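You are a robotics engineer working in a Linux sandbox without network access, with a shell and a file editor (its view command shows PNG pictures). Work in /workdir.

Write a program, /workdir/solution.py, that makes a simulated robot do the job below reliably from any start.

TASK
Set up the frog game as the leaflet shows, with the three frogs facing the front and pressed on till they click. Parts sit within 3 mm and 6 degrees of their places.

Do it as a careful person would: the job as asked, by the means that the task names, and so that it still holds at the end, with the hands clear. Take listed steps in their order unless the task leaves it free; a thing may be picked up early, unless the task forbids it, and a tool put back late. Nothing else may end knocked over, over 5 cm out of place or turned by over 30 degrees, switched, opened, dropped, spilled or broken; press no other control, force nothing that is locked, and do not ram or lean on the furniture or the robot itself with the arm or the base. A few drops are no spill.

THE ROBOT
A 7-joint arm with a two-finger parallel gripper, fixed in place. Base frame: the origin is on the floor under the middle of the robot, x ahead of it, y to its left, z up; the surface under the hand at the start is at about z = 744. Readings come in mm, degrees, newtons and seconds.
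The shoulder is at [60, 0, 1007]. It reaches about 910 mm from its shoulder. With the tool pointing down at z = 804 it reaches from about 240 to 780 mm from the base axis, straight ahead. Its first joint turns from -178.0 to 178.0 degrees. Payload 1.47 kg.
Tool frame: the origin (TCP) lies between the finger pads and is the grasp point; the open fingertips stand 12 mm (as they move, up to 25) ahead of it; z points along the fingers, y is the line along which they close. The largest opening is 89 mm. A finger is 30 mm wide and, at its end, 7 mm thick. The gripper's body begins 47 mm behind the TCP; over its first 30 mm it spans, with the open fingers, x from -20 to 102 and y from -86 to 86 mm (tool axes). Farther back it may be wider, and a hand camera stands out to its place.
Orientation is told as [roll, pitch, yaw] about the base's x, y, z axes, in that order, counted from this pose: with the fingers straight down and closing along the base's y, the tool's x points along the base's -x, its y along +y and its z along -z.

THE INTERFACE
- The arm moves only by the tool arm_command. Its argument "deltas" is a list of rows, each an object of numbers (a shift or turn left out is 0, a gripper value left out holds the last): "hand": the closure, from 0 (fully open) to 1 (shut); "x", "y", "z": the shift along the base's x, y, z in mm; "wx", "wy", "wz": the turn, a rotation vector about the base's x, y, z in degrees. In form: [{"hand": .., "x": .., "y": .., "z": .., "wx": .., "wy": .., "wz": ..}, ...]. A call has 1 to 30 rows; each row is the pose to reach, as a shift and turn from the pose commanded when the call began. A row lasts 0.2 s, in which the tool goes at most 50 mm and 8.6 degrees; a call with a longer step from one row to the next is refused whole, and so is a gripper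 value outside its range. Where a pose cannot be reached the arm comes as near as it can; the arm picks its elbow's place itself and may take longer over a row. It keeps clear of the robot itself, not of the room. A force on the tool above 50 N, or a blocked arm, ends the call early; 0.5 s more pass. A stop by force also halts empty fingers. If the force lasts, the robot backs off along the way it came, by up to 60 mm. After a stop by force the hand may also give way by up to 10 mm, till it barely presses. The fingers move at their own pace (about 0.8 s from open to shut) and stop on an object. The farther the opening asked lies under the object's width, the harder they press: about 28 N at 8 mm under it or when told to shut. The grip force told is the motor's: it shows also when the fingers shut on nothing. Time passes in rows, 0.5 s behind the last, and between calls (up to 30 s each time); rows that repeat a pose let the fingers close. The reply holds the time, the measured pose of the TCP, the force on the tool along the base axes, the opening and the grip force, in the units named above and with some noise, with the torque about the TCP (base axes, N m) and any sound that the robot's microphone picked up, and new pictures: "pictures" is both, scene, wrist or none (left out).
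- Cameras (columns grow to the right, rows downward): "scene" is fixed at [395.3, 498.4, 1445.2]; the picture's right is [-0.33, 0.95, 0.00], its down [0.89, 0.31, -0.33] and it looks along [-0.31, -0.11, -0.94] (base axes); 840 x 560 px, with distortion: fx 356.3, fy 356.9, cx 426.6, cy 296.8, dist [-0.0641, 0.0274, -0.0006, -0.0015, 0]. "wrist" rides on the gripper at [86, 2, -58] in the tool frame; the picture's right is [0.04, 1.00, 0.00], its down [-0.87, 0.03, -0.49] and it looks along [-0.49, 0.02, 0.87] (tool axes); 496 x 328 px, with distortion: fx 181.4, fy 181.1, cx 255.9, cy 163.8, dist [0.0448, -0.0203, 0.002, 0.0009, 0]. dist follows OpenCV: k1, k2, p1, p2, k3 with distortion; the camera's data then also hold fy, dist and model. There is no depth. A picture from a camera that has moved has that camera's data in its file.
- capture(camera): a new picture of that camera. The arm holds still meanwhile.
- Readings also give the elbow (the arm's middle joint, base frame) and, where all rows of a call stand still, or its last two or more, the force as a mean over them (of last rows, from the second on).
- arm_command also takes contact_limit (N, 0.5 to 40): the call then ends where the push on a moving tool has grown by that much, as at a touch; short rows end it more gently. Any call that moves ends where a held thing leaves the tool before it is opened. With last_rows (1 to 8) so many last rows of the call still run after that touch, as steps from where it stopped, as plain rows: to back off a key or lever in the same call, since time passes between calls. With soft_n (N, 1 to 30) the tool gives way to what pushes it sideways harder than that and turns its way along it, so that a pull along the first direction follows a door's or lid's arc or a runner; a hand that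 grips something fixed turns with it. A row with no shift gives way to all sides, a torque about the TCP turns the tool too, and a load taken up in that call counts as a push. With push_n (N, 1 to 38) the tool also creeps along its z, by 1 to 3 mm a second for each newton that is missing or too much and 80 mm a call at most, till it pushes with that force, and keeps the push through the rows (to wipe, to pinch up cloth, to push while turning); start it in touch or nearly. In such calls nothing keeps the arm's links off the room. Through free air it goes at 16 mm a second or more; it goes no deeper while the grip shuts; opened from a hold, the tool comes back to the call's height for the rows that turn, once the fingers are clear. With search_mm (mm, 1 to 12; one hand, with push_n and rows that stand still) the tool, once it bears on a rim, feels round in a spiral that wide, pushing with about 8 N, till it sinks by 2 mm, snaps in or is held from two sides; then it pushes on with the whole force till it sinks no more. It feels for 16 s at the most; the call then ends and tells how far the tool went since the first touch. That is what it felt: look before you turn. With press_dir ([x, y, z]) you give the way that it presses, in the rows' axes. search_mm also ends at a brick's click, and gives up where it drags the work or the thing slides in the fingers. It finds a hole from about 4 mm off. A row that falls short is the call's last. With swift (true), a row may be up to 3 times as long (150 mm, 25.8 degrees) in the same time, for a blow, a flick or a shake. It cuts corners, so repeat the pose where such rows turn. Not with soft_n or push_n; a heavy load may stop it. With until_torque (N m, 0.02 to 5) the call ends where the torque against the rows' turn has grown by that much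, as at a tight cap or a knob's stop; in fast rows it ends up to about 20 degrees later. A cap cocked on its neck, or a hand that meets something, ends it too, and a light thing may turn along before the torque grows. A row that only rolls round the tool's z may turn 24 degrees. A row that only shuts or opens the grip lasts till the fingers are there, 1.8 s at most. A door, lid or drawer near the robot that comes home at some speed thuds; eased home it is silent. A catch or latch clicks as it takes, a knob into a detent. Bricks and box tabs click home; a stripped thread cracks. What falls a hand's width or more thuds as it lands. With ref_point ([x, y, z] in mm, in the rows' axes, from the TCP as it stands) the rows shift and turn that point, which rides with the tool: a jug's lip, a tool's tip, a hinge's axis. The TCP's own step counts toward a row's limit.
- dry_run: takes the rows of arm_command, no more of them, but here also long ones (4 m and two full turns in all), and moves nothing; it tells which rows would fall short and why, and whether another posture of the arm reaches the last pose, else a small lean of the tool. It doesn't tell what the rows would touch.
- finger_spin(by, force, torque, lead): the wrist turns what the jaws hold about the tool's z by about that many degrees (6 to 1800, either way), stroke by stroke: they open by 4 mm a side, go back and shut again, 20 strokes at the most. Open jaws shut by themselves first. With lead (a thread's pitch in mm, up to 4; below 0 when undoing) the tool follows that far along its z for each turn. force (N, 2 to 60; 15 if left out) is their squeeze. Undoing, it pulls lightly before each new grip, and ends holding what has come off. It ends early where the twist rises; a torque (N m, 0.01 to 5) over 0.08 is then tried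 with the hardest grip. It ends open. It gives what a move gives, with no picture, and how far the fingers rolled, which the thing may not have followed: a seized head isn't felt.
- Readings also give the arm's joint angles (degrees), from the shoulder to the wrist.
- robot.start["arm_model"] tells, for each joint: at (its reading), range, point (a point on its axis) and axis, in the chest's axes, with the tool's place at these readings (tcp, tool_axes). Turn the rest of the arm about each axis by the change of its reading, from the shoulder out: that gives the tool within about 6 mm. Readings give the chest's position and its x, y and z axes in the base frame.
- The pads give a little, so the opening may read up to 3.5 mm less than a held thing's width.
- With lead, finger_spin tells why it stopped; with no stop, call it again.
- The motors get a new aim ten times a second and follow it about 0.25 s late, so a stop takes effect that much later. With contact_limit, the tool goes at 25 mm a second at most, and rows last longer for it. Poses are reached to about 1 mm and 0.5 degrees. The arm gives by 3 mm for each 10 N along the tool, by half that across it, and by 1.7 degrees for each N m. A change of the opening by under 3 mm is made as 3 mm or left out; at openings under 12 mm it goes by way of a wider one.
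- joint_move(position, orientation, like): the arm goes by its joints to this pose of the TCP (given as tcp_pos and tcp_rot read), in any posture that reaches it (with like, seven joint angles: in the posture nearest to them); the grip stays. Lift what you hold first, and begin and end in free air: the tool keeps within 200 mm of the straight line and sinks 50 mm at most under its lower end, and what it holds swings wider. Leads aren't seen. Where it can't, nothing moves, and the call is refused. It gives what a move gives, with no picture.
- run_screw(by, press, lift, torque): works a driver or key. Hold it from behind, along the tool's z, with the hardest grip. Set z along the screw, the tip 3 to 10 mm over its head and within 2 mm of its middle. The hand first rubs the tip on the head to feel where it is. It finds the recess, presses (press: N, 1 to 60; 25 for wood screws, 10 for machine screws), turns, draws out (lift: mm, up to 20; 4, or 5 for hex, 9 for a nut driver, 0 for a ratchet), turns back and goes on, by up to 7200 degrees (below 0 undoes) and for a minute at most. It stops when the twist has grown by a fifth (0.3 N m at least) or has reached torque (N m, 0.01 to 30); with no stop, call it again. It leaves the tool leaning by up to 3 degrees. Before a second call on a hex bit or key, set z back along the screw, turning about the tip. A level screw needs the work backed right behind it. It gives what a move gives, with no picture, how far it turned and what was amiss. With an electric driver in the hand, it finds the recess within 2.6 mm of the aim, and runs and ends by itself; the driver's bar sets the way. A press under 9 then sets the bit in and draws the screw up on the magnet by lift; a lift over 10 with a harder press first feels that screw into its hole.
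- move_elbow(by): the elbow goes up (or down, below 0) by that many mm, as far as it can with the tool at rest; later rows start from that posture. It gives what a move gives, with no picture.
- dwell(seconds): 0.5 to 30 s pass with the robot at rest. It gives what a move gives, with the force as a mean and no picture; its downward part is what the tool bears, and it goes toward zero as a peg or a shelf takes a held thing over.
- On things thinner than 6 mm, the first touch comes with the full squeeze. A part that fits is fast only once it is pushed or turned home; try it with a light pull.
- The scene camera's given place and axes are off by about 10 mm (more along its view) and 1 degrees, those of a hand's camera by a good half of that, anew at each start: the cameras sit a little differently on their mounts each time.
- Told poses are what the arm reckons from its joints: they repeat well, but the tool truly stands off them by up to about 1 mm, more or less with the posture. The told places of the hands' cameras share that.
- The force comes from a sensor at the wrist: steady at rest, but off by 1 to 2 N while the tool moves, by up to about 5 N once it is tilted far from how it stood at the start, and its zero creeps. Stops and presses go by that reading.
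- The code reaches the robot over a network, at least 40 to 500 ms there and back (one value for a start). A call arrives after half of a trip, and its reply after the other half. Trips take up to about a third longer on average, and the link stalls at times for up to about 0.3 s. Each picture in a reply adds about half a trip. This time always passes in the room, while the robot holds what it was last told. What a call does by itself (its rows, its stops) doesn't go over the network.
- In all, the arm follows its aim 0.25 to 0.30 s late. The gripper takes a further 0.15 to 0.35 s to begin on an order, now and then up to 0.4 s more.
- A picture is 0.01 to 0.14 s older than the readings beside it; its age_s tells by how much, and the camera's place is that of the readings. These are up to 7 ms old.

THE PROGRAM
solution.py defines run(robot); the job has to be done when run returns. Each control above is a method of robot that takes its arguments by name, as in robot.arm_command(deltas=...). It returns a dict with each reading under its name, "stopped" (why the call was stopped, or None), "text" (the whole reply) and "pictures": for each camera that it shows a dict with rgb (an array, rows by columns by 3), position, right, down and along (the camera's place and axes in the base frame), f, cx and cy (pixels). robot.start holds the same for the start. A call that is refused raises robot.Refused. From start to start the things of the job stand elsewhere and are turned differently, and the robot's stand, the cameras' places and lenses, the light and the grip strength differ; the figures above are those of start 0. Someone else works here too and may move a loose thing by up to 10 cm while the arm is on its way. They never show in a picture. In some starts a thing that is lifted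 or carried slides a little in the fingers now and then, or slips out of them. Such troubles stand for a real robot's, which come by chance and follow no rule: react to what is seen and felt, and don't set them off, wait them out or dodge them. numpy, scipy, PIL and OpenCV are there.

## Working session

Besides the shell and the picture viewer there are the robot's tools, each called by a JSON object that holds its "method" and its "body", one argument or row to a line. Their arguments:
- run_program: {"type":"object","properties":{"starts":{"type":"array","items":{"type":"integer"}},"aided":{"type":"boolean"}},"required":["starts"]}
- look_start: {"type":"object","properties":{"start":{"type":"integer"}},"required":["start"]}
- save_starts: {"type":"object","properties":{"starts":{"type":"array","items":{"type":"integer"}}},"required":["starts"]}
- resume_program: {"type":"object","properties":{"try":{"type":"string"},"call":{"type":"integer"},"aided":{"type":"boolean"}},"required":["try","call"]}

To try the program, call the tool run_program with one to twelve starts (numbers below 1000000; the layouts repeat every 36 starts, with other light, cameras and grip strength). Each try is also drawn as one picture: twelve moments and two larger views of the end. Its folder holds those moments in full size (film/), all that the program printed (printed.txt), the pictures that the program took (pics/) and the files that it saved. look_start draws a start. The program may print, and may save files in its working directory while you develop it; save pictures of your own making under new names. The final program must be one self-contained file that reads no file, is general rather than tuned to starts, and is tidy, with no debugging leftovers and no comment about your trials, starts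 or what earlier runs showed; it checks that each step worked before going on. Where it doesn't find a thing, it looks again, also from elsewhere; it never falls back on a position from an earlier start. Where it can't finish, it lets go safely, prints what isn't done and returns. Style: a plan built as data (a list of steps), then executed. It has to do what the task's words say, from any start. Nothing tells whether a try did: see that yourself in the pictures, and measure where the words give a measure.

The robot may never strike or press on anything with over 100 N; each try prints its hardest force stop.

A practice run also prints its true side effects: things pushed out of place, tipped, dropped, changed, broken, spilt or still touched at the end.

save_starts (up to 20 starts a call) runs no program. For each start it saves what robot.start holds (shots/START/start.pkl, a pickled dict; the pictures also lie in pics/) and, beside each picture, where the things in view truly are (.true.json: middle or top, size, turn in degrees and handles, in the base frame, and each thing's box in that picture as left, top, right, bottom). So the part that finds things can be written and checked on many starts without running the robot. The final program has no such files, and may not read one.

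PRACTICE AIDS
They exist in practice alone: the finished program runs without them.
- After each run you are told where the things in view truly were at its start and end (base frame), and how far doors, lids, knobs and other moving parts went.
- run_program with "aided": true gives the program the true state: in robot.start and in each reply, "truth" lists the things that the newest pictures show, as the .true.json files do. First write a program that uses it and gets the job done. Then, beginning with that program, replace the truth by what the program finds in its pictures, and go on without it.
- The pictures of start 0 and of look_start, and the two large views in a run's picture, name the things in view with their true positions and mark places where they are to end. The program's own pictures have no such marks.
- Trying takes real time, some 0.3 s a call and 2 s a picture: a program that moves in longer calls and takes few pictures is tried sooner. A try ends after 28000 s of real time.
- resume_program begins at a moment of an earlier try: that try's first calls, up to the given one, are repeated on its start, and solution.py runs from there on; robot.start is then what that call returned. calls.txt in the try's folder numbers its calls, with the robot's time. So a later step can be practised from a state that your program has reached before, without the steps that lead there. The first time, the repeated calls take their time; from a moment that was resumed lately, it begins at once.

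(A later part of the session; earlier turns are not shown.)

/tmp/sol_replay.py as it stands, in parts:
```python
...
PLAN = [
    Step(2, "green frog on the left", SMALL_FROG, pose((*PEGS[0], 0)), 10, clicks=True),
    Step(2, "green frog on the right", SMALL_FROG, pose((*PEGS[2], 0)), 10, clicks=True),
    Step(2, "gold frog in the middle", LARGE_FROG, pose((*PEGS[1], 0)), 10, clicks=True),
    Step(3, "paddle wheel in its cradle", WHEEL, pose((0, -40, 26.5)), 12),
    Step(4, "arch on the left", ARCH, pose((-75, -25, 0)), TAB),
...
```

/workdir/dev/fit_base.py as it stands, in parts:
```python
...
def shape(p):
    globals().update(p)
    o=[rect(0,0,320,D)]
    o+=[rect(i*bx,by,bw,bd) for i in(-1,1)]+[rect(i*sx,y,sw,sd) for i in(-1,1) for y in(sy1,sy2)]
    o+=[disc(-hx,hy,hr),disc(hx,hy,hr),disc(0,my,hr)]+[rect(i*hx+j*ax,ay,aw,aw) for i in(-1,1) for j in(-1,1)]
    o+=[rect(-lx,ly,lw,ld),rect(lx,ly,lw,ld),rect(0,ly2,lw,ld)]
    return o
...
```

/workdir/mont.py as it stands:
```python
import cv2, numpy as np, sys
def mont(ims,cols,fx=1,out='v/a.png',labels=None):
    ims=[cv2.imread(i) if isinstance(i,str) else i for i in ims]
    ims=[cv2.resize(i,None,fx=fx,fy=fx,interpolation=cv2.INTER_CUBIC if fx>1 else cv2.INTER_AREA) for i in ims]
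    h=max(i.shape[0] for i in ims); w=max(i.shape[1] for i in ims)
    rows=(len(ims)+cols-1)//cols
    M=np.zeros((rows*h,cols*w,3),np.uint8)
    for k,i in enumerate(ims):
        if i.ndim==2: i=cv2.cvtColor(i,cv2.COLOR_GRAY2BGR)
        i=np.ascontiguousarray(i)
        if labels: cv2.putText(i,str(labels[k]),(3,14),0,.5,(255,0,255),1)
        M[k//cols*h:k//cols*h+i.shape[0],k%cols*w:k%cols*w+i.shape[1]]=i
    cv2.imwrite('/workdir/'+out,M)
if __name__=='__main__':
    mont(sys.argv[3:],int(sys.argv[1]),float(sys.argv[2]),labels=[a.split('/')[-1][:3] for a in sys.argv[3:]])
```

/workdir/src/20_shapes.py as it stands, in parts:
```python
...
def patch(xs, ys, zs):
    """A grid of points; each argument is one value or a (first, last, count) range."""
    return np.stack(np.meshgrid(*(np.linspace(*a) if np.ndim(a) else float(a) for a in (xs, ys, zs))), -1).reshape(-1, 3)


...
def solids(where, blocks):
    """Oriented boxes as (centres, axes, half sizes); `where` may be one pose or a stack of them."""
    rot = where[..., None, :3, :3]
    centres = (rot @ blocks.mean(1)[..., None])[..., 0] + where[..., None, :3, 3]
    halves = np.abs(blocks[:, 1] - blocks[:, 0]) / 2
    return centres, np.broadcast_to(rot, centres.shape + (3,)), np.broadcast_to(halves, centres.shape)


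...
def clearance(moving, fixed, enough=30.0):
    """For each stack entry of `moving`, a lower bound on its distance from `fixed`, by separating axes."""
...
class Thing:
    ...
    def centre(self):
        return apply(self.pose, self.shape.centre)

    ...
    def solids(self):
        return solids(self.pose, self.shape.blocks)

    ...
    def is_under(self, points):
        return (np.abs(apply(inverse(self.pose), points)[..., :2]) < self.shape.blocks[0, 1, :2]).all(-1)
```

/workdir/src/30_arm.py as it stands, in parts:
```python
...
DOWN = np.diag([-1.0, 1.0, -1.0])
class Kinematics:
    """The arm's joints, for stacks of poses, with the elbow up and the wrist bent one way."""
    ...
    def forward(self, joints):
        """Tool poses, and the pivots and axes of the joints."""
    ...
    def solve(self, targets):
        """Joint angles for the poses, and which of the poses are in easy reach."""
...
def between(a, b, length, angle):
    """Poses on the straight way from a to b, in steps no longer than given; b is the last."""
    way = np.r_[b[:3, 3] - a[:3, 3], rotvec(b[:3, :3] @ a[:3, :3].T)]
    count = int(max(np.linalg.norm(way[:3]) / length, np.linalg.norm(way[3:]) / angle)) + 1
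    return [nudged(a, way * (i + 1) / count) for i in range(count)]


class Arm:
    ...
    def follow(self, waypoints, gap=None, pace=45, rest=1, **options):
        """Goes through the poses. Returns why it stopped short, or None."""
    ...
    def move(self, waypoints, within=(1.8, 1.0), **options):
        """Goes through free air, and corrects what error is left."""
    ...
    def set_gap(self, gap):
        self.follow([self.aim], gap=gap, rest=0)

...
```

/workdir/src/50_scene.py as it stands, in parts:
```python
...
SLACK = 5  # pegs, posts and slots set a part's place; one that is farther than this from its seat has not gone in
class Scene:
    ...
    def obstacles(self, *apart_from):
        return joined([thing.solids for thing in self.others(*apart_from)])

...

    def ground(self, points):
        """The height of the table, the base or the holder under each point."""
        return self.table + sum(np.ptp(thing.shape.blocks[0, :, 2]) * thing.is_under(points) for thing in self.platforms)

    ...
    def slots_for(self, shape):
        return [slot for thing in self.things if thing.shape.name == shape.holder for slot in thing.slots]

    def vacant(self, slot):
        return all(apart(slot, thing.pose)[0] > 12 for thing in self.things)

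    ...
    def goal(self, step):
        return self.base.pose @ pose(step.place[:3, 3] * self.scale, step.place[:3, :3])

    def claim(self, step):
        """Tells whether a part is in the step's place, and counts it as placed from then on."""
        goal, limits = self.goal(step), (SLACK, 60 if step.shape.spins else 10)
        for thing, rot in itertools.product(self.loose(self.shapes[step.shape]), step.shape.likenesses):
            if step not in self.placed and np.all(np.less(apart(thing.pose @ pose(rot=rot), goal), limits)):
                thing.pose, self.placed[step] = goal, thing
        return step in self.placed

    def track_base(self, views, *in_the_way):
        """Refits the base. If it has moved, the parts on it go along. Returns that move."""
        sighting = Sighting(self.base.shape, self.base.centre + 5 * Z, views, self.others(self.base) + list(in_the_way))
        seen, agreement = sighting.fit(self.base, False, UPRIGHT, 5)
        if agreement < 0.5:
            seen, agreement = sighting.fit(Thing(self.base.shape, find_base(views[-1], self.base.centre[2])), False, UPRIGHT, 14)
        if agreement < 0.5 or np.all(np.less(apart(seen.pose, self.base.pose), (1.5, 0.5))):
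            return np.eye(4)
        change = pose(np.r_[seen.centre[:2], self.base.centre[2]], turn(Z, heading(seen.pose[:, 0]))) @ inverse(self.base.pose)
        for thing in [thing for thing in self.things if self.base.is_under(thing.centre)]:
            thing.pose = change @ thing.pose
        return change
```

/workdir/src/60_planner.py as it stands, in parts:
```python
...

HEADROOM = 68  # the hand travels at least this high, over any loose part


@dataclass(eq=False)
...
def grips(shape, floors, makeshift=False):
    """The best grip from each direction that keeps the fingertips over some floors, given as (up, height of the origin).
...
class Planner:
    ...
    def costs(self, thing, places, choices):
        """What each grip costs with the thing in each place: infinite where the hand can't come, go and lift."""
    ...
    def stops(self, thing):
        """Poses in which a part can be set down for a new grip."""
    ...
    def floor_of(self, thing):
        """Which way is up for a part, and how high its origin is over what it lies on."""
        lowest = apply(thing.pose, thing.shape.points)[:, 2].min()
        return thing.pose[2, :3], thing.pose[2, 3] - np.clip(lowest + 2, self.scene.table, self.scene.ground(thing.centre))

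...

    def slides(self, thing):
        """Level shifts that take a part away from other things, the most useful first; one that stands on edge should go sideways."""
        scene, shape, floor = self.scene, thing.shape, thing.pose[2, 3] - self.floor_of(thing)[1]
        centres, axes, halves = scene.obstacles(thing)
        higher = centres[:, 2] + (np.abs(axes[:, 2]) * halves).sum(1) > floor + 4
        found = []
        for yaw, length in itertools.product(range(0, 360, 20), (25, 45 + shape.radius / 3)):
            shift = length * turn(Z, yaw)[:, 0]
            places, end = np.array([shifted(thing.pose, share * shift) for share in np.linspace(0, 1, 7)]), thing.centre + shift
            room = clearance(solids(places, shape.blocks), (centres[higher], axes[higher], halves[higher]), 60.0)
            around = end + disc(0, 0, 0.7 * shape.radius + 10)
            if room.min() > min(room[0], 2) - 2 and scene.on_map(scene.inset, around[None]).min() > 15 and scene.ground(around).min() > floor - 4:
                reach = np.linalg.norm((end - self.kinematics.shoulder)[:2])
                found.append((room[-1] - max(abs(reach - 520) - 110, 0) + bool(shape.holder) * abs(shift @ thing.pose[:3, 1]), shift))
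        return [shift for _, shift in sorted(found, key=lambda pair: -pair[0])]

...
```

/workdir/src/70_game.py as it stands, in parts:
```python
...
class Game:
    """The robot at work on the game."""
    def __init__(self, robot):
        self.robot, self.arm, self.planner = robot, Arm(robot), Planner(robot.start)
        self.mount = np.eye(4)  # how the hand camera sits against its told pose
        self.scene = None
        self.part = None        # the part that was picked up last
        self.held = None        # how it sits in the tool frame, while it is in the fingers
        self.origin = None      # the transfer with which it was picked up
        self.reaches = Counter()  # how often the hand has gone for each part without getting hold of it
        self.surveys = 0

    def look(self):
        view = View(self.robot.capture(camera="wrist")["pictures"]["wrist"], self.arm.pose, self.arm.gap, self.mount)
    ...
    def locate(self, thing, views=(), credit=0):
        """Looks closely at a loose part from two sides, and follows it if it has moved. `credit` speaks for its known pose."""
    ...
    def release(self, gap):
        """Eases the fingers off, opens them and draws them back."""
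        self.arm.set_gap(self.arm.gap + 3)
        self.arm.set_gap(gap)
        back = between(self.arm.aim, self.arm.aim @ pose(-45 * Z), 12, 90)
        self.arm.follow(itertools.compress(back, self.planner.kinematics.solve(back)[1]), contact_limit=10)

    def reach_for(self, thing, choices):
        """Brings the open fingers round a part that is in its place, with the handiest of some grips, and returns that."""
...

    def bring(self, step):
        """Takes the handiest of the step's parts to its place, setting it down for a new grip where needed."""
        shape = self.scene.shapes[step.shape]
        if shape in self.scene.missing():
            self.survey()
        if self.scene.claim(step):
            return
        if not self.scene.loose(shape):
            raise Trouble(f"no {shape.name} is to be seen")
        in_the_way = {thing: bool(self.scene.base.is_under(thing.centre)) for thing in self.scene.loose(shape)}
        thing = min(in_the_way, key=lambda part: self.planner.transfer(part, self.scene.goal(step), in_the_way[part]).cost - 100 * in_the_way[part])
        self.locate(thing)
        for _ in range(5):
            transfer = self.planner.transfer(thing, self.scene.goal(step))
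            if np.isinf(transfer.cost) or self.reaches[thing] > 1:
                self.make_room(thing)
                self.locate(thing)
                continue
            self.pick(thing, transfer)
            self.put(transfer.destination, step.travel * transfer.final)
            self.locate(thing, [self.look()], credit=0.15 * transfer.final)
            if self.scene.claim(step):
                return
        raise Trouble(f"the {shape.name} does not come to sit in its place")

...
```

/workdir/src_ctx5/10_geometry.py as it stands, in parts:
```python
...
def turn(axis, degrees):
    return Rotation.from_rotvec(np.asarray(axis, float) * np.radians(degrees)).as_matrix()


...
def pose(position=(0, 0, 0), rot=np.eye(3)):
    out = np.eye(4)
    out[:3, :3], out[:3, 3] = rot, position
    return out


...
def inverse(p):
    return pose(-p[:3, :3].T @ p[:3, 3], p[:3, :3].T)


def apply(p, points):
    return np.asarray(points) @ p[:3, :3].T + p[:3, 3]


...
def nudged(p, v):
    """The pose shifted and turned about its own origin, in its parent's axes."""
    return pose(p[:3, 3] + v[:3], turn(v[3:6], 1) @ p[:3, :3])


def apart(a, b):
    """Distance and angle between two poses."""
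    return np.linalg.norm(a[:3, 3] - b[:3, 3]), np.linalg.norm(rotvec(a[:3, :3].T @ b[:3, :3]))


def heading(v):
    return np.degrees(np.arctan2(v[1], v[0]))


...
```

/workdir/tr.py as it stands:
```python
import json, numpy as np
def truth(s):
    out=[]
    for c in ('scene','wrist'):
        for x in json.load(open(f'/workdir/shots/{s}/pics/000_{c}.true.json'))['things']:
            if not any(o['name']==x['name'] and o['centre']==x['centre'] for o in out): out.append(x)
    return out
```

```bash
cd /workdir && cat dev/t_odd.py dev/lib.py dev/hooks.py dev/wrap.py lg.py; ls runs
```

```text
# python3 -m dev.t_odd 020/127:269 ... : redo follow_up at these events, then plan
from dev.lib import *
ims=[]; RR={}
for a in sys.argv[1:]:
    r,n=a.split(':'); R=RR[r]=RR.get(r) or Rec(r); e=R.of('follow_up',int(n))[0]; sc,V=R.at(e); t=sc.things[e['i']]; T=[x for v in V for x in v.truth or [] if 'centre' in x]
    for st in PLAN:
        if sc.shapes[st.shape] is not t.shape: sc.claim(st)
    try: sc.follow_up(t,V,0); print(a,t.shape.name,t.centre.round(),t.pose[2,:3].round(1),'%.2f'%sc.refit(t,V)[1],err(t,T),chain(R.P,t),flush=True)
    except Trouble as x: print(a,x)
    ims+=[cv2.resize(draw(v,[t],2,max(40,t.shape.radius*.9)),(200,200)) for v in V[:2]]
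ims+=[0*ims[0]]*(-len(ims)%6); cv2.imwrite('v/a.png',np.vstack([np.hstack(ims[i:i+6]) for i in range(0,len(ims),6)]))
import glob,pickle,time,sys
import numpy as np
np.set_printoptions(precision=2,suppress=True,linewidth=190)
from mont import mont
for _f in sorted(glob.glob('/workdir/src/*.py')): exec(compile(open(_f).read(),_f,'exec'))
def logs(only=None):
    for f in sorted(glob.glob('/workdir/runs/01[23]_*/log.pkl')):
        n=int(f.split('start')[1][:3])
        if not only or n in only: yield n,pickle.load(open(f,'rb'))
def draw(view,things,fx=2,crop=None,obst=None,img=None,col=(255,0,255),at=None):
    im=view.rgb[...,::-1] if img is None else img
    im=cv2.resize(np.uint8(np.clip(im,0,255)),None,fx=fx,fy=fx,interpolation=cv2.INTER_CUBIC)
    if im.ndim==2: im=cv2.cvtColor(im,cv2.COLOR_GRAY2BGR)
    for t in things:
        for u,v in view.project(apply(t.pose,outline(view,t,obst,1.)[0])):
            u,v=int(round((u+.5)*fx-.5)),int(round((v+.5)*fx-.5))
            if 0<=u<im.shape[1] and 0<=v<im.shape[0]: im[v,u]=col
    if crop:
        c=(view.project(things[0].centre if at is None else at).clip(0,np.array(view.rgb.shape[1::-1]))*fx).astype(int); r=int(crop*fx); im=cv2.copyMakeBorder(im,r,r,r,r,0)[c[1]:c[1]+2*r,c[0]:c[0]+2*r]
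    return im
def calibrated(only=None):
    C=pickle.load(open('/workdir/dev/cal.pkl','rb'))
    for n,L in logs(only):
        base,s,m=C[n]; vs=[View(l['pic'],l['pose'],l['gap'],m) for l in L['log']]
        for v,l in zip(vs,L['log']): v.tag=l['tag']
        yield n,L,vs,base,s
KEY={'green frog':'green frog','gold frog':'gold frog','paddle wheel':'wheel','arch':'white arch','gold ring':'gold thr','silver ring':'silver thr','back board':'back board','side board':'side board','arch holder':'arch holder','leaflet':'leaflet','board holder':'board holder','base':'game base'}
def err(thing,truth):
    P=apply(thing.pose,thing.shape.corners if thing.shape.holder else thing.shape.points); c=[t for t in truth if KEY[thing.shape.name] in t['name']]
    if not c: return '?'
    t=min(c,key=lambda t:np.linalg.norm(t['centre'][:2]-thing.centre[:2])); R=turn(Z,t['yaw']); Q=P@R; m=R@(Q.min(0)+Q.max(0))/2
    per=360//len(thing.shape.likenesses); tilt=np.degrees(np.arccos(np.clip(thing.pose[2,2],-1,1)))
    return 'd%.1f y%.0f t%.0f/%d'%(np.linalg.norm(m[:2]-t['centre'][:2]),(heading(thing.pose[:,0])-t['yaw']+per/2)%per-per/2 if tilt<45 and per>20 else 0,tilt,t.get('tilt',0))
from dev.files import *
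ALL={s.name:s for s in [st.shape for st in PLAN]+[BASE,LEAFLET,ARCH_HOLDER,BOARD_HOLDER]}
class Rec:
    def __init__(s,name):
        s.d=rundir(name); s.F=files(s.d); R=pickle.load(open(s.d+'/rec.pkl','rb')); s.ev,s.log,s.start=R['ev'],R['log'],R['start']
        m=s.of('mount')[0]; s.mount,s.scale=m['mount'],m['scale']; e=s.of('stock')[0]; s.cache={}; s.sc=None
        s.sc=Scene(e['things'][0][2],s.scale,[s.view(n) for n in e['views']]); s.P=Planner(s.start); s.P.scene=s.sc; s.P.floor=s.sc.table
    def of(s,kind,n=None): return [e for e in s.ev if e['kind']==kind and n in (None,e['n'])]
    def view(s,n):
        if n not in s.cache:
            r=s.log[n-1][2]; v=s.cache[n]=View(dict(r['pictures']['wrist'],rgb=cv2.imread(s.F[n])[...,::-1]),r['tool'],r['gap'],s.mount); v.n=n; v.truth=r.get('truth')
            if s.sc: s.sc.study(v)
        return s.cache[n]
    def thing(s,p):
        S=ALL[p[0]]; return Thing(s.sc.shapes.get(S) or S.scaled(p[1]/S.radius),p[2].copy())
    def at(s,e):
        s.sc.things=[s.thing(p) for p in e['things']]; s.sc.base=s.sc.things[0]; s.sc.placed={}
        for st in PLAN:
            if e['kind']!='follow_up': s.sc.claim(st)
        return s.sc,[s.view(n) for n in e['views']]
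def check_route(P,t,tr):
    sc=P.scene; sc.things.remove(t); held=Thing(t.shape,inverse(tr.grip.pose)); a=shifted(tr.grip.on(tr.source),(t.shape.raised+20+24*(tr.grip.scoop is not None))*Z)
    try: P.route(a,P.kinematics.solve([a])[0][0],shifted(tr.destination@tr.grip.pose,44*Z),hand_blocks(tr.grip.width),held); r=''
    except NoWay: r='NOWAY'
    sc.things.append(t); return r
def chain(P,t):
    sc=P.scene; st=[s for s in PLAN if sc.shapes[s.shape] is t.shape and s not in sc.placed][0]; s=''; t0=time.time(); p0=t.pose
    for _ in range(5):
        tr=P.transfer(t,sc.goal(st)); s+=' %.0f'%tr.cost
        if np.isinf(tr.cost):
            try: a,b=P.stroke(t); s+=' drag %s z%s'%(b[:2].round(),a[:3,2].round(1))
            except Trouble: s+=' NO DRAG %d'%len(P.slides(t))
            break
        ln=lambda T:np.degrees(np.arccos(min(1,-tr.grip.on(T)[2,2])))
        s+='xyz'[np.abs(tr.grip.pose[:3,1]).argmax()]+'S'*(tr.grip.scoop is not None)+'(%.0f>%.0f)'%(ln(tr.source),ln(tr.destination))+check_route(P,t,tr); t.pose=tr.destination
        if tr.final: break
    t.pose=p0; return s+' (%ds)'%(time.time()-t0)
def why(P,t,G):
    sc=P.scene
    for g in G:
        tool=g.on(t.pose); q,ok=P.kinematics.solve([tool]); B=hand_blocks(g.gap,g.width-2); s='   %d r%d %s %s'%(ok[0],np.hypot(tool[0,3]-60,tool[1,3]),g.pose[:3,3].round(),tool[:3,2].round(1))
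        for o in sc.others(t):
            c=np.array([clearance(solids(tool[None],B[i:i+1]),o.solids)[0] for i in range(len(B))])
            if c.min()<2: s+=' %s b%d %.0f'%(o.shape.name,c.argmin(),c.min())
        print(s)
MAXT=7; MAXCALLS=750; TR=[]
@hook(Game,'get_bearings')
def _(f,g):
    f(); event('mount',g.scene,mount=g.mount,scale=g.scene.scale); D('base',brief(g.scene.base),'s %.3f'%g.scene.scale,'table %.1f'%g.scene.table,'mount',six(np.eye(4),g.mount))
@hook(Scene,'take_stock')
def _(f,sc,views):
    event('stock',sc,views,placed=[pack(t) for t in sc.placed.values()]); f(views); D('STOCK',len(views),'views; missing',[s.name for s in sc.missing()],*[brief(t) for t in sc.things if t.shape.name!='base' and not t.shape.faces])
@hook(Scene,'hunt')
def _(f,sc,shape,views,*a):
    r=f(shape,views,*a); D('  hunt'+'S'*(len(a)>1 and len(_R.log)<45),' | '.join('%s %.2f %s'%(brief(t),q,terr(t,[x for v in views for x in _R.log[v.n-1][2].get('truth',[])]) if q>.2 else '') for t,q in r[:1])); return r
@hook(Scene,'refit')
def _(f,sc,thing,views):
    who=traceback.extract_stack()[-3].name
    if who!='take_stock': event(who,sc,views,i=sc.things.index(thing))
    r=f(thing,views); C=pose(thing.shape.centre)
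    if who!='take_stock' or r[1]<.3: D('  refit/'+who,thing.shape.name,six(thing.pose@C,r[0].pose@C),'%.2f'%r[1],terr(r[0]))
    return r
@hook(Game,'perform')
def _(f,g,step):
    D('==',step.title)
    try: return f(step)
    except Trouble as e:
        D('TROUBLE',e); TR.append(e)
        if len(TR)>=MAXT: raise Abort()
        raise
@hook(Game,'recover')
def _(f,g,*a):
    try: return f(*a)
    except Trouble as e: D('TROUBLE in recover',e); raise
@hook(Game,'pick')
def _(f,g,thing,tr):
    ln=lambda T:round(np.degrees(np.arccos(min(1,-tr.grip.on(T)[2,2]))))
    D('  pick cost %.1f lean %d>%d axis %s final %s width %.1f gap %.1f'%(tr.cost,ln(tr.source),ln(tr.destination),'xyz'[np.abs(tr.grip.pose[:3,1]).argmax()]+'SCOOP'*(tr.grip.scoop is not None),tr.final,tr.grip.width,tr.grip.gap))
    try: f(thing,tr)
    finally: D('  held gap',g.arm.gap)
@hook(Sighting,'fit')
def _(f,s,thing,*a,**k):
    r=f(thing,*a,**k)
    who=traceback.extract_stack()[-3].name
    if who in('check_hold','track_base') and not (who=='check_hold' and hasattr(s,'dev')):
        s.dev=1; C=pose(thing.shape.centre); D('  fit/%s'%who,len(s.evidence),six(thing.pose@C,r[0].pose@C),'%.2f'%r[1],terr(thing) if who=='check_hold' else '',terr(r[0]) if who!='check_hold' else '')
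    return r
@hook(Game,'let_go')
def _(f,g,place):
    D('  let go: off',six(place,g.arm.pose@g.held.pose),'F',g.arm.force); f(place)
@hook(Game,'feel_hold')
def _(f,g,place):
    h=g.held.pose; f(place); d=(g.arm.pose@(g.held.pose-h))[2,3]
    if abs(d)>1.5: D('  FEEL %.1f'%d)
@hook(Game,'review')
def _(f,g):
    D('== review'); return f()
@hook(Game,'withdraw')
def _(f,g):
    f(); T=[t for k,_,r in _R.log[-25:] if k=='capture' for t in r.get('truth',[])]
    D('wheel tilt',[t['tilt'] for t in T if 'wheel' in t['name']][-1:])
@hook(Game,'reach_for')
def _(f,g,thing,c):
    if thing.shape.spins: D('  LEVEL',[t['tilt'] for t in _R.truth if 'wheel' in t['name']])
    return f(thing,c)
@hook(Game,'look')
def _(f,g):
    if len(_R.log)>MAXCALLS: raise Abort()
    v=f(); v.n=len(_R.log); _R.log[-1][2].update(tool=g.arm.pose,gap=g.arm.gap); return v
@hook(Game,'check_hold')
def _(f,g,view):
    h=pack(g.held); event('hold',g.scene,[view],held=h); r=f(view)
    if not r or apart(h[2],g.held.pose)[0]>0: D('  HOLD',r,six(h[2],g.held.pose),terr(Thing(g.held.shape,view.tool@g.held.pose)))
    return r
@hook(Planner,'transfer')
def _(f,p,thing,goal,*a):
    if not a: event('transfer',p.scene,i=p.scene.things.index(thing),goal=goal)
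    return f(thing,goal,*a)
@hook(Game,'go')
def _(f,g,target,*a):
    try: f(target,*a)
    except NoWay: event('noway',g.scene,target=target,aim=g.arm.aim,joints=g.arm.joints,gap=g.arm.gap,held=g.held and pack(g.held)) if g.scene else 0; D('  NOWAY'); raise
    q=g.planner.kinematics.solve([target])[0][0]
    if np.abs(q-g.arm.joints).max()>75: D('  POSTURE',q.round(),g.arm.joints.round())
@hook(Planner,'stroke')
def _(f,p,thing):
    event('stroke',p.scene,i=p.scene.things.index(thing)); r=f(thing); D('  DRAG',brief(thing),r[1],r[0][:3,2]); return r

# ======== dev wrapper
import pickle,time,traceback,functools
np.set_printoptions(precision=1,suppress=True,linewidth=200)
_F=None; _R=None
def D(*a):
    print('[%d]'%len(_R.log),*a,file=_F,flush=True)
class Abort(Exception): pass
TIMES=Counter()
class Recorder:
    def __init__(s,r): s.r=r; s.start=r.start; s.Refused=r.Refused; s.log=[]; s.truth=[]
    def __getattr__(s,name):
        def call(**kw):
            t=time.time()
            try: rep=getattr(s.r,name)(**kw); TIMES[name]+=time.time()-t; TIMES['n_'+name]+=1
            except s.Refused as e: s.log.append((name,kw,str(e))); D('REFUSED',name,e); raise
            k=dict(rep); k['pictures']={c:{a:b for a,b in p.items() if a!='rgb'} for c,p in rep.get('pictures',{}).items()}
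            s.log.append((name,kw,k))
            if name=='capture': s.truth=rep.get('truth',[])
            if rep.get('stopped') or rep.get('heard') or 'out of reach' in rep['text'] or 'push_n' in kw:
                D('   ','SEARCH' if 'push_n' in kw else kw.get('contact_limit',''),str(rep.get('stopped') or '').split(';')[0].replace('the force on the tool changed by as much as was asked','touch').replace('stopped in ','')[:70],rep.get('heard',''),'OOR' if 'out of reach' in rep['text'] else '',rep.get('the tool went since the first touch',''),'F',rep.get('force'))
            return rep
        return call
KEY={'green frog':'green frog','gold frog':'gold frog','paddle wheel':'wheel','arch':'white arch','gold ring':'gold thr','silver ring':'silver thr','back board':'back board','side board':'side board','arch holder':'arch holder','leaflet':'leaflet','board holder':'board holder','base':'game base'}
def terr(thing,T=None):
    P=apply(thing.pose,thing.shape.corners if thing.shape.holder else thing.shape.points); c=[t for t in T or _R.truth if KEY[thing.shape.name] in t['name'] and 'centre' in t]
    if not c: return ''
    t=min(c,key=lambda t:np.linalg.norm(t['centre']-thing.centre)); R=turn(Z,t['yaw']); Q=P@R; m=R@(Q.min(0)+Q.max(0))/2
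    per=360//len(thing.shape.likenesses); tilt=np.degrees(np.arccos(np.clip(thing.pose[2,2],-1,1)))
    return '<err %s top%.1f y%.1f t%.0f/%d>'%(m[:2]-t['centre'][:2],P[:,2].max()-t['foot_top_z'][1],(heading(thing.pose[:,0])-t['yaw']+per/2)%per-per/2 if tilt<45 and per>20 else 0,tilt,t.get('tilt',0))
def six(a,b):
    d=inverse(a)@b; return np.r_[d[:3,3],rotvec(d[:3,:3])]
def brief(t): return '%s %s yaw%.0f up%s'%(t.shape.name,t.centre.round(),heading(t.pose[:,0]),t.pose[2,:3] if t.pose[2,2]<.98 else '')
def hook(cls,name):
    def deco(f):
        if hasattr(cls,name):
            orig=getattr(cls,name); setattr(cls,name,lambda s,*a,**k:f(functools.partial(orig,s),s,*a,**k))
    return deco
EV=[]
def pack(t): return (t.shape.name,t.shape.radius,t.pose.copy())
def event(kind,sc,views=(),**k): EV.append(dict(kind=kind,n=len(_R.log),views=[v.n for v in views],things=[pack(t) for t in sc.things],**k))
exec(HOOKS)
_run=run
def run(robot,out='dev.txt',save='rec.pkl'):
    global _F,_R
    _F=open(out,'w'); _R=Recorder(robot); t0=time.time()
    try: _run(_R)
    except Abort: D('ABORT')
    except Exception: D(traceback.format_exc()); raise
    finally:
        D('END real %.0fs cpu %.0fs'%(time.time()-t0,time.process_time()),{k:round(v) for k,v in TIMES.items()})
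        if save: pickle.dump(dict(ev=EV,log=_R.log,start={k:v for k,v in robot.start.items() if k!='pictures'}),open(save,'wb'))
import sys,re,glob,numpy as np
def nums(s): return [float(x) for x in re.findall(r'-?\d+\.?\d*',s)]
def odd(l):
    t=l.split('] ',1)[-1].strip()
    e=re.search(r'<err \[(.*?)\] top(\S+) y(\S+)',l)
    bad=bool(e) and not re.search(r't(9|10)\d/',l) and (np.linalg.norm(nums(e[1]))>3 or (abs(float(e[2]))>3 and 'track_base' not in l) or abs(float(e[3]))>2.5)
    if t.startswith(('refit/','fit/')):
        q=float(re.search(r'\] (\d\.\d\d)',t)[1]); return bad or q<.4
    if t.startswith('huntS'): return False
    if t.startswith('hunt'): return True
    if t.startswith('pick cost'): return 'final False' in t or nums(t)[0]>6
    if t.startswith('held gap'): return False
    if t.startswith('let go'): v=nums(t); return max(map(abs,v[:3]))>3 or max(map(abs,v[6:]))>4.5
    if t.startswith(('3.5 row','4 row')) and 'touch' in t: return False
    if t.startswith('NOWAY') and int(nums(l)[0])<12: return False
    if t.startswith('SEARCH row 3: it sank'): return False
    if t.startswith('snap'): return nums(t)[-1]>33
    if t.startswith(('base base','POSTURE')): return False
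    if t.startswith('STOCK'): return 'missing []' not in t
    return True
for a in sys.argv[1:]:
  r,_,s=a.partition('/')
  for f in sorted(glob.glob('runs/%s_start%s/dev.txt'%(r,s or '*'))):
    print('#####',f.split('/')[1]); head=None; last=None
    for l in open(f):
        l=re.sub(r' +',' ',l.rstrip())
        if '] ==' in l: head=l if l.split('==')[1]!=last else None; continue
        if '] END' in l: l=l[:30]
        if odd(l):
            if head: print(head); last=head.split('==')[1]; head=None
            print(l[:135])
003_start5
004_start0
005_start2
006_start2
008_start74
009_start74
010_start74
011_start74
012_start108
012_start109
012_start110
013_start111
013_start113
013_start114
013_start116
013_start120
013_start122
013_start126
013_start129
013_start130
013_start135
013_start138
013_start142
014_start138
015_start138
016_start109
016_start138
017_start110
017_start113
017_start122
017_start138
018_start108
018_start109
018_start111
018_start113
018_start114
018_start115
018_start116
018_start119
018_start120
018_start129
018_start135
018_start142
019_start112
019_start117
019_start118
019_start121
019_start123
019_start124
020_start125
020_start127
020_start128
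020_start131
020_start132
020_start133
020_start134
020_start136
021_start109
022_start109
023_start124
```

```bash
cd /workdir && grep -n -A14 '^\[1001\]' runs/020_start136/dev.txt | cut -c1-170 | head -30; cat > dev/t_tmp.py <<'E'
from dev.lib import *
R=Rec('020/136'); e=R.of('follow_up',1001)[0]; sc,V=R.at(e); t=sc.things[e['i']]
for st in PLAN:
    if sc.shapes[st.shape] is not t.shape or 1: sc.claim(st)
for o in sc.things: print(o.shape.name,o.centre.round(),o.pose[2,:3].round(1),o in sc.placed.values(), o is t)
print([ (s[:3,3].round(),sc.vacant(s)) for s in sc.slots_for(t.shape)])
E
python3 -m dev.t_tmp
```

```text
380:[1001]   refit/follow_up side board [ 0.6 -0.3  0.1 -0.1  0.   0.1] 0.76 <err [-0.   0.1] top-0.2 y-0.0 t0/0>
381:[1001] TROUBLE the fingers can't get at the side board
382-[1002] == side board on the right
383-[1006]   refit/follow_up side board [-0.1 -0.2  0.  -0.1  0.   0. ] 0.74 <err [-0.2 -0. ] top-0.1 y-0.0 t0/0>
384-[1006] TROUBLE the fingers can't get at the side board
385-[1007] == side board on the right
386-[1011]   refit/follow_up side board [ 0.3  0.1 -0.1  0.   0.   0. ] 0.75 <err [ 0.2 -0. ] top-0.3 y0.0 t0/0>
387-[1011] TROUBLE the fingers can't get at the side board
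388-[1012] == review
389-[1018]   fit/track_base 3 [ 0.2  0.1 -0.   0.   0.  -0. ] 0.99  <err [0.2 0. ] top-34.8 y0.0 t0/0>
390-[1018]   refit/review paddle wheel [-1.1  0.5  0.  32.2 -0.   0. ] 0.54 <err [ 0.1 -0.1] top-1.0 y0.0 t32/120>
391-[1018]   refit/review back board [ 0.2 -0.  -0.1 -0.2  0.   0. ] 0.65 <err [ 0.4 -0.2] top0.7 y0.0 t0/0>
392-[1018]   refit/review side board [ 1.7 -0.   0.  -0.1  0.1  0. ] 0.64 <err [0.  0.8] top0.2 y0.1 t0/0>
393-[1020] wheel tilt [120]
394-[1020] END real 3152s cpu 438s {'arm_command': 2214, 'n_arm_command': 673, 'capture': 258, 'n_capture': 347}
base [463. 296. 800.] [0. 0. 1.] False False
leaflet [734. 396. 766.] [-0.  -0.6  0.8] False False
board holder [464. 605. 741.] [-0.  0.  1.] False False
arch holder [461. -72. 741.] [ 0. -0.  1.] False False
side board [498. 652. 779.] [-0.  0.  1.] False True
green frog [507. 381. 816.] [0. 0. 1.] True False
green frog [521. 220. 816.] [0. 0. 1.] True False
gold frog [510. 300. 821.] [0. 0. 1.] True False
paddle wheel [424. 293. 826.] [0. 0. 1.] True False
gold ring [361. 398. 805.] [0. 0. 1.] True False
silver ring [380. 178. 805.] [0. 0. 1.] True False
gold ring [660. 346. 745.] [ 0.1 -1.  -0.2] False False
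silver ring [380. 178. 815.] [0. 0. 1.] True False
back board [563. 305. 853.] [0. 0. 1.] True False
side board [472. 442. 829.] [0. 0. 1.] True False
[(array([486., 658., 751.]), False), (array([464., 605., 751.]), True), (array([442., 553., 751.]), True)]
```

```bash
cd /workdir && cat >> dev/t_tmp.py <<'E'
P=R.P; st=[s for s in PLAN if sc.shapes[s.shape] is t.shape and s not in sc.placed][0]; print(st.title)
G=grips(t.shape,[P.floor_of(t),(Z,0)])
S=P.stops(t)
C=P.costs(t,[t.pose,sc.goal(st)]+S,G)
print(len(G),np.isfinite(C).sum(1), [np.isfinite(C[0]+c).sum() for c in C], [np.isfinite(C[1]+c).sum() for c in C])
for i in range(4):
    print(i,sorted({(int(round(np.degrees(np.arctan2(g.pose[0,2],-g.pose[2,2])))),int(np.sign(g.pose[1,1]))) for g,c in zip(G,C[i]) if np.isfinite(c)}))
print(heading(t.pose[:,0]),heading(sc.goal(st)[:,0]))
why(P,t,[g for g in G if g.gap>20][:22])
E
python3 -m dev.t_tmp | tail -n +17; grep -n 'side board\|pick' runs/020_start136/dev.txt | tail -22 | cut -c1-140
```

```text
side board on the right
124 [ 0 44 34 34] [np.int64(0), np.int64(0), np.int64(0), np.int64(0)] [np.int64(0), np.int64(44), np.int64(10), np.int64(12)]
0 []
1 [(-30, 1), (-15, -1), (-15, 1), (0, -1), (0, 1), (15, -1), (15, 1), (60, -1)]
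2 [(-45, -1), (-45, 1), (-30, -1), (-30, 1), (-15, -1), (-15, 1)]
3 [(15, -1), (15, 1), (30, -1), (30, 1), (45, -1)]
-23.100893099034643 5.021583893705765
   0 r784 [ 3.  0. 48.] [ 0.8 -0.3 -0.5] board holder b15 -36
   0 r784 [ 3.  0. 48.] [ 0.8 -0.3 -0.5]
   0 r783 [ 1.  0. 44.] [ 0.7 -0.3 -0.7] board holder b15 -13
   0 r783 [ 1.  0. 44.] [ 0.7 -0.3 -0.7]
   0 r784 [ 3.  0. 45.] [ 0.5 -0.2 -0.9]
   0 r784 [ 3.  0. 45.] [ 0.5 -0.2 -0.9]
   0 r784 [ 5.  0. 46.] [ 0.2 -0.1 -1. ]
   0 r784 [ 5.  0. 46.] [ 0.2 -0.1 -1. ]
   0 r784 [ 7.  0. 49.] [ 0.  0. -1.]
   0 r784 [ 7.  0. 49.] [ 0.  0. -1.]
   0 r785 [ 9.  0. 46.] [-0.2  0.1 -1. ]
   0 r785 [ 9.  0. 46.] [-0.2  0.1 -1. ]
   0 r784 [ 6.  0. 48.] [-0.5  0.2 -0.9]
   0 r784 [ 6.  0. 48.] [-0.5  0.2 -0.9]
   0 r787 [21.  0. 58.] [-0.6  0.3 -0.7]
   0 r787 [21.  0. 58.] [-0.6  0.3 -0.7]
   0 r780 [-16.   0.  41.] [ 0.7 -0.3 -0.7] board holder b15 -9
   0 r780 [-16.   0.  41.] [ 0.7 -0.3 -0.7]
   0 r780 [-19.   0.  38.] [ 0.5 -0.2 -0.9]
   0 r780 [-19.   0.  38.] [ 0.5 -0.2 -0.9]
   0 r780 [-17.   0.  39.] [ 0.2 -0.1 -1. ]
   0 r780 [-17.   0.  39.] [ 0.2 -0.1 -1. ]
347:[928]   hunt side board [414. 481. 774.] yaw-9 up 0.55 <err [-0.7  0. ] top0.2 y-0.2 t0/0>
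351:[928] == side board on the left
352:[932]   refit/follow_up side board [ 0.1 -0.3 -0.1 -0.   0.  -0.1] 0.72 <err [-0.7 -0.3] top0.1 y-0.3 t0/0>
353:[932]   pick cost 2.6 lean 0>0 axis y final True width 7.9 gap 21.9
354:[936]   refit/pick side board [ 0.9  0.4 -0.  -0.  -0.   0.1] 0.89 <err [ 0.2 -0. ] top0.1 y-0.3 t0/0>
357:[942] FORCED DROP side board 4 17
361:[970]   hunt side board [397. 480. 774.] yaw-7 up 0.80 <err [-0.  -0.5] top0.4 y0.0 t0/0>
365:[970] == side board on the left
366:[974]   refit/follow_up side board [-0.3  0.1 -0.2 -0.  -0.   0.1] 0.68 <err [-0.3 -0.4] top0.2 y0.2 t0/0>
367:[974]   pick cost 2.4 lean 0>0 axis y final True width 7.9 gap 21.9
368:[978]   refit/pick side board [ 1.3  0.4 -0.1 -0.   0.   0.1] 0.85 <err [ 1.  -0.1] top0.1 y0.2 t0/0>
378:[997]   refit/follow_up side board [ 1.6 -0.1  0.2 -0.2  0.1  0. ] 0.84 <err [-0.1  0.7] top0.5 y0.0 t0/0>
379:[997] == side board on the right
380:[1001]   refit/follow_up side board [ 0.6 -0.3  0.1 -0.1  0.   0.1] 0.76 <err [-0.   0.1] top-0.2 y-0.0 t0/0>
381:[1001] TROUBLE the fingers can't get at the side board
382:[1002] == side board on the right
383:[1006]   refit/follow_up side board [-0.1 -0.2  0.  -0.1  0.   0. ] 0.74 <err [-0.2 -0. ] top-0.1 y-0.0 t0/0>
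384:[1006] TROUBLE the fingers can't get at the side board
385:[1007] == side board on the right
386:[1011]   refit/follow_up side board [ 0.3  0.1 -0.1  0.   0.   0. ] 0.75 <err [ 0.2 -0. ] top-0.3 y0.0 t0/0>
387:[1011] TROUBLE the fingers can't get at the side board
392:[1018]   refit/review side board [ 1.7 -0.   0.  -0.1  0.1  0. ] 0.64 <err [0.  0.8] top0.2 y0.1 t0/0>
```

```bash
cd /workdir && cat dev/t_boards.py | head -30; cat > dev/t_tmp2.py <<'E'
from dev.lib import *
R=pickle.load(open('runs/020_start136/rec.pkl','rb')); K=Kinematics(R['start']); print(R['start']['arm_model']['range'])
for j4 in (0,5,10,14,18,22,25,28,32,36,40):
    T,p,_=K.forward(np.array([[0,60,0,j4,0,40,0.]])); w=T[0,:3,3]-247*T[0,:3,2]; print(j4,np.linalg.norm(p[0,5]-K.shoulder).round(),end='; ')
print()
# limits of my own model with vertical tool
for z in (780,820,860):
    print(z,[r for r in range(700,820,5) if K.solve([pose((60+r,0,z),turn(Z,180)@DOWN)])[1][0]][-1])
for f in sorted(glob.glob('runs/0[12]*/rec.pkl')):
    R=pickle.load(open(f,'rb')); J=[(r['joint angles'],r['tcp_pos'],r['tcp_rot'],'out of reach' in r['text']) for k,_,r in R['log'] if isinstance(r,dict) and 'joint angles' in r and 'tcp_pos' in r]
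    if not J: continue
    m=min(J,key=lambda x:x[0][3])
    if m[0][3]<30: print(f[5:17],m,round(np.hypot(m[1][0]-60,m[1][1])))
E
python3 -m dev.t_tmp2
```

```text
from dev.lib import *
from tr import truth
for n in range(36):
    T=truth(n); g=lambda k:[t for t in T if k in t['name']]
    if not g('game base') or len(g('side board'))<2: print(n,'?',[round(np.hypot(t['centre'][0]-60,t['centre'][1])) for t in g('side board')]); continue
    b=g('game base')[0]; s=b['size'][0]/320; sc=Scene.__new__(Scene); sc.scale=s; sc.table=b['foot_top_z'][0]
    sc.base=Thing(BASE.scaled(s),pose((*b['centre'][:2],sc.table+70*s),turn(Z,b['yaw']))); sc.things=[sc.base]; sc.placed={}
    sc.things+=[Thing(st.shape.scaled(s),sc.goal(st)) for st in PLAN[:11]]
    for l in g('leaflet'):
        L=LEAFLET.scaled(l['size'][0]/400); p=pose((0,0,sc.table),turn(Z,l['yaw']))@next(L.resting()); c=apply(p,L.points).mean(0); sc.things.append(Thing(L,shifted(p,np.r_[l['centre'][:2]-c[:2],0])))
    SB=[Thing(SIDE_BOARD.scaled(s),pose((*t['centre'][:2],sc.table+20*s),turn(Z,t['yaw']))) for t in g('side board')]; sc.things+=SB
    P=Planner(pickle.load(open(f'shots/{n}/start.pkl','rb'))); P.scene=sc; P.floor=sc.table
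    print(n,[round(np.hypot(t.centre[0]-60,t.centre[1])) for t in SB],np.array([[P.transfer(t,sc.goal(st),False).cost for st in PLAN[11:]] for t in SB]).round().ravel(),end=' | ',flush=True)
[[-175.0, 175.0], [-116.0, 118.0], [-175.0, 175.0], [-3.0, 181.0], [-175.0, 175.0], [-95.0, 178.0], [-175.0, 175.0]]
0 636.0; 5 641.0; 10 645.0; 14 647.0; 18 648.0; 22 649.0; 25 649.0; 28 648.0; 32 647.0; 36 645.0; 40 642.0; 
780 720
820 720
860 715
015_start138 ([39.4, 68.0, 21.3, 21.0, -34.1, 88.0, -106.8], [631.6, 456.1, 926.0], [0.0, -15.1, -26.3], False) 731
016_start109 ([13.4, 69.8, -21.2, 19.5, 41.8, 117.2, 24.3], [635.0, 204.7, 909.8], [-12.1, -30.8, 171.3], True) 610
017_start113 ([32.7, 65.9, 18.3, 20.3, 1.0, 119.5, -142.6], [492.4, 400.1, 939.4], [0.0, 29.9, 6.9], True) 589
018_start109 ([17.9, 69.9, -19.5, 27.0, 35.9, 110.5, 35.5], [632.5, 223.5, 858.6], [0.0, -31.2, 156.1], False) 615
018_start113 ([-4.9, 88.0, 8.4, 19.2, 43.3, 104.4, -127.5], [676.4, 162.2, 782.9], [13.5, 59.2, -48.2], False) 637
018_start114 ([52.6, 59.8, 9.7, 25.3, -8.7, 95.2, 87.5], [458.8, 562.9, 970.4], [0.0, 0.3, 149.1], False) 690
018_start116 ([18.7, 74.4, -5.6, 25.2, 6.0, 81.2, -51.4], [746.5, 217.5, 807.3], [-0.8, -0.1, -112.4], False) 720
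018_start135 ([40.9, 54.8, 45.7, 27.1, -37.3, 104.9, -59.5], [465.1, 516.5, 1045.6], [-0.1, -0.1, -59.9], False) 656
018_start142 ([91.3, 62.1, -2.4, 24.1, -10.3, 102.6, -54.3], [105.8, 657.1, 947.8], [0.2, -15.1, -37.2], True) 659
019_start124 ([1.8, 74.8, 1.9, 26.9, 33.9, 124.2, -47.3], [585.6, 163.7, 858.9], [-57.1, 0.2, -122.3], False) 551
020_start127 ([-12.7, 85.1, 34.1, 28.8, 18.1, 98.8, -124.9], [674.1, 147.3, 783.5], [12.1, 59.5, -49.5], False) 632
020_start128 ([91.0, 74.9, -12.1, 16.8, 11.9, 88.1, 76.1], [67.4, 719.2, 855.9], [-0.6, -0.1, -168.6], False) 719
020_start131 ([34.2, 66.2, 12.5, 20.1, 33.0, 110.2, -21.2], [452.7, 509.7, 993.5], [-45.9, 4.9, -112.6], True) 643
020_start132 ([29.1, 64.5, 36.4, 19.9, -23.3, 114.3, -74.1], [545.7, 385.1, 958.7], [-17.0, 5.0, -63.0], True) 620
```

```bash
cd /workdir && timeout 550 python3 -m dev.t_boards; python3 - <<'E'
from tr import truth
for t in truth(28): print(t['name'],t['centre'],t['yaw'],t['size'])
E
```

```text
0 [706, 755] [ 3.  4. inf inf] | 1 ? [651, 689]
2 ? [661, 697]
3 ? [629, 667]
4 [646, 695] [3. 4. 3. 4.] | 5 [648, 698] [3. 4. 3. 4.] | 6 ? [601, 635]
7 ? [755, 799]
8 [649, 687] [3. 4. 3. 4.] | 9 [614, 654] [3. 4. 3. 4.] | 10 [666, 711] [4. 4. 4. 4.] | 11 [779, 815] [ 5.  6. 10. inf] | 12 [478, 517] [3. 4. 3. 3.] | 13 [644, 670] [4. 4. 4. 4.] | 14 [749, 783] [4. 5. 6. 6.] | 15 [684, 734] [2. 4. 4. 5.] | 16 [593, 615] [5. 3. 5. 3.] | 17 [694, 720] [4. 3. 4. 3.] | 18 ? [613, 638]
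19 [697, 722] [4. 5. 4. 5.] | 20 [668, 721] [3. 4. 4. 5.] | 21 [627, 643] [4. 4. 3. 4.] | 22 [599, 635] [3. 4. 3. 4.] | 23 [750, 791] [ 4.  4.  6. inf] | 24 ? [719, 767]
25 [585, 620] [2. 3. 2. 3.] | 26 [630, 673] [3. 4. 3. 4.] | 27 ? [641, 678]
28 ? [783]
29 [610, 650] [3. 4. 3. 4.] | 30 [740, 785] [ 5.  4. inf  6.] | 31 ? [730, 774]
32 ? [600, 650]
33 ? [619, 670]
34 [653, 700] [3. 3. 3. 3.] | 35 [688, 730] [3. 4. 4. 4.] | yellow back board [442.0, 552.0, 800.0] 157.0 [296.0, 8.0, 127.0]
blue side board [488.0, 656.0, 781.0] -23.0 [162.0, 8.0, 88.0]
red paddle wheel [511.0, 75.0, 745.0] 99.0 [61.0, 28.0, 28.0]
white arch [439.0, -80.0, 767.0] 109.0 [67.0, 8.0, 61.0]
white arch [484.0, -64.0, 767.0] 109.0 [67.0, 8.0, 61.0]
gold throwing ring [721.0, -66.0, 736.0] 88.0 [32.0, 30.0, 10.0]
gold throwing ring [373.0, 67.0, 736.0] 179.0 [32.0, 30.0, 10.0]
silver throwing ring [308.0, 292.0, 736.0] 58.0 [32.0, 30.0, 10.0]
silver throwing ring [584.0, -182.0, 736.0] 72.0 [32.0, 30.0, 10.0]
large gold frog [576.0, 94.0, 754.0] 76.0 [47.0, 57.0, 62.0]
small green frog [661.0, -6.0, 755.0] -127.0 [34.0, 41.0, 48.0]
small green frog [585.0, -32.0, 755.0] -36.0 [34.0, 41.0, 48.0]
frog game base [463.0, 296.0, 783.0] -85.0 [316.0, 227.0, 105.0]
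arch holder [461.0, -72.0, 741.0] -71.0 [89.0, 83.0, 20.0]
```

```bash
cd /workdir && cp -r src src_ctx6
python3 - <<'E'
from dev.ed import sub
sub('src/50_scene.py',
('''    def ground(self, points):''','''    def with_load(self, platform):
        return [thing for thing in self.things if platform.is_under(thing.centre)]

    def carry(self, platform, to):
        """Slides the base or a holder over the table, with all that is on it. Returns that move."""
        change = pose(np.r_[to[:2, 3], platform.pose[2, 3]], turn(Z, heading(to[:, 0]))) @ inverse(platform.pose)
        for thing in self.with_load(platform):
            thing.pose = change @ thing.pose
        return change

    def ground(self, points):'''),
('''        change = pose(np.r_[seen.centre[:2], self.base.centre[2]], turn(Z, heading(seen.pose[:, 0]))) @ inverse(self.base.pose)
        for thing in [thing for thing in self.things if self.base.is_under(thing.centre)]:
            thing.pose = change @ thing.pose
        return change
''','''        return self.carry(self.base, seen.pose)
'''))
sub('src/60_planner.py',
('''HEADROOM = 68  # the hand travels at least this high, over any loose part
''','''HEADROOM = 68  # the hand travels at least this high, over any loose part
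STRETCH = 712  # the wrist gets this far from the shoulder
'''),
('''    def slides(self, thing):''','''    def haul(self, holder):
        """A small shift and turn of a holder that brings all its parts within reach, if one is needed and there is room for it."""
        load = self.scene.with_load(holder)
        moves = np.array([np.r_[length * turn(Z, way)[:, 0], yaw * Z] for length in (0, 20, 38) for way in range(0, 360, 20)
                          for yaw in (0, -7, 7, -14, 14, -21, 21)])
        changes = np.array([[nudged(holder.pose, share * move) for move in moves] for share in (0.5, 1)]) @ inverse(holder.pose)
        wrists = np.array([apply(part.pose, patch((-120, 120, 9), 0, 0)) for part in load])
        stretch = np.array([np.linalg.norm((apply(change, wrists) - self.kinematics.shoulder)[..., :2], axis=-1).min(1).max() for change in changes[1]])
        room = np.min([clearance(solids(stack @ part.pose, part.shape.blocks), self.scene.obstacles(*load)) for part in load for stack in changes], axis=0)
        costs = np.maximum(stretch, STRETCH - 30) + np.linalg.norm(moves * (1, 1, 1, 2, 2, 2), axis=1) / 5
        best = np.where(room >= min(room[0], 8), costs, np.inf).argmin()
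        return changes[1, best] if stretch[0] > STRETCH and best else None

    def slides(self, thing):'''))
sub('src/70_game.py',
('''        self.surveys = 0

''','''        self.hauled = set()       # the names of the holders that have been drawn nearer
        self.surveys = 0

'''),
('''    def bring(self, step):''','''    def draw_holder_near(self, thing):
        """Uses a part as a handle to slide its holder a little nearer, if the slots behind it are out of reach."""
        arm, planner = self.arm, self.planner
        for holder in self.scene.holders:
            slotted = any(apart(slot, thing.pose)[0] < SLACK for slot in holder.slots)
            change = planner.haul(holder) if slotted and holder.shape.name not in self.hauled else None
            if change is not None:
                choices = grips(replace(thing.shape, faces=thing.shape.faces[:1]), [(Z, 0)])
                costs = planner.costs(thing, [change @ thing.pose], choices)[0]
                grip = self.reach_for(thing, [replace(grip, cost=grip.cost + cost) for grip, cost in zip(choices, costs)])
                self.hauled.add(holder.shape.name)
                arm.set_gap(grip.width - 12)
                in_hand = inverse(arm.pose) @ holder.pose
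                with suppress(Dropped):
                    arm.follow(between(arm.aim, change @ arm.aim, 4, 2), contact_limit=12)
                self.scene.carry(holder, arm.pose @ in_hand)
                self.release(grip.gap)
                self.locate(thing)

    def bring(self, step):'''),
('''        self.locate(thing)
        for _ in range(5):
            transfer''','''        self.locate(thing)
        self.draw_holder_near(thing)
        for _ in range(5):
            transfer'''))
E
cat tr.py; cat dev/layout.py | head -30; ls shots/0
```

```text
import json, numpy as np
def truth(s):
    out=[]
    for c in ('scene','wrist'):
        for x in json.load(open(f'/workdir/shots/{s}/pics/000_{c}.true.json'))['things']:
            if not any(o['name']==x['name'] and o['centre']==x['centre'] for o in out): out.append(x)
    return out
from dev.lib import *
SC=pickle.load(open('dev/scenes2.pkl','rb'))
def layout(n,done=0):
    """recorded scene with the first `done` steps placed"""
    d=SC[n]; sc=Scene.__new__(Scene); sc.scale=s=d['scale']; sc.table=d['table']; sc.inset=d['inset']
    sc.shapes={st.shape:st.shape.scaled(s) for st in PLAN}; sc.placed={}; sc.vacated=[]
    sc.things=[Thing(sc.shapes.get(ALL[a]) or ALL[a].scaled(r/ALL[a].radius),p.copy()) for a,r,p in d['things']]; sc.base=sc.things[0]
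    sc.grid=ground_grid(np.r_[sc.base.pose[:2,3],sc.table],760)
    for st in PLAN[:done]: t=sc.loose(sc.shapes[st.shape])[0]; t.pose=sc.goal(st); sc.placed[st]=t
    P=Planner(pickle.load(open(f'shots/{n}/start.pkl','rb'))); P.scene=sc; P.floor=sc.table
    return sc,P
pics
start.pkl
```

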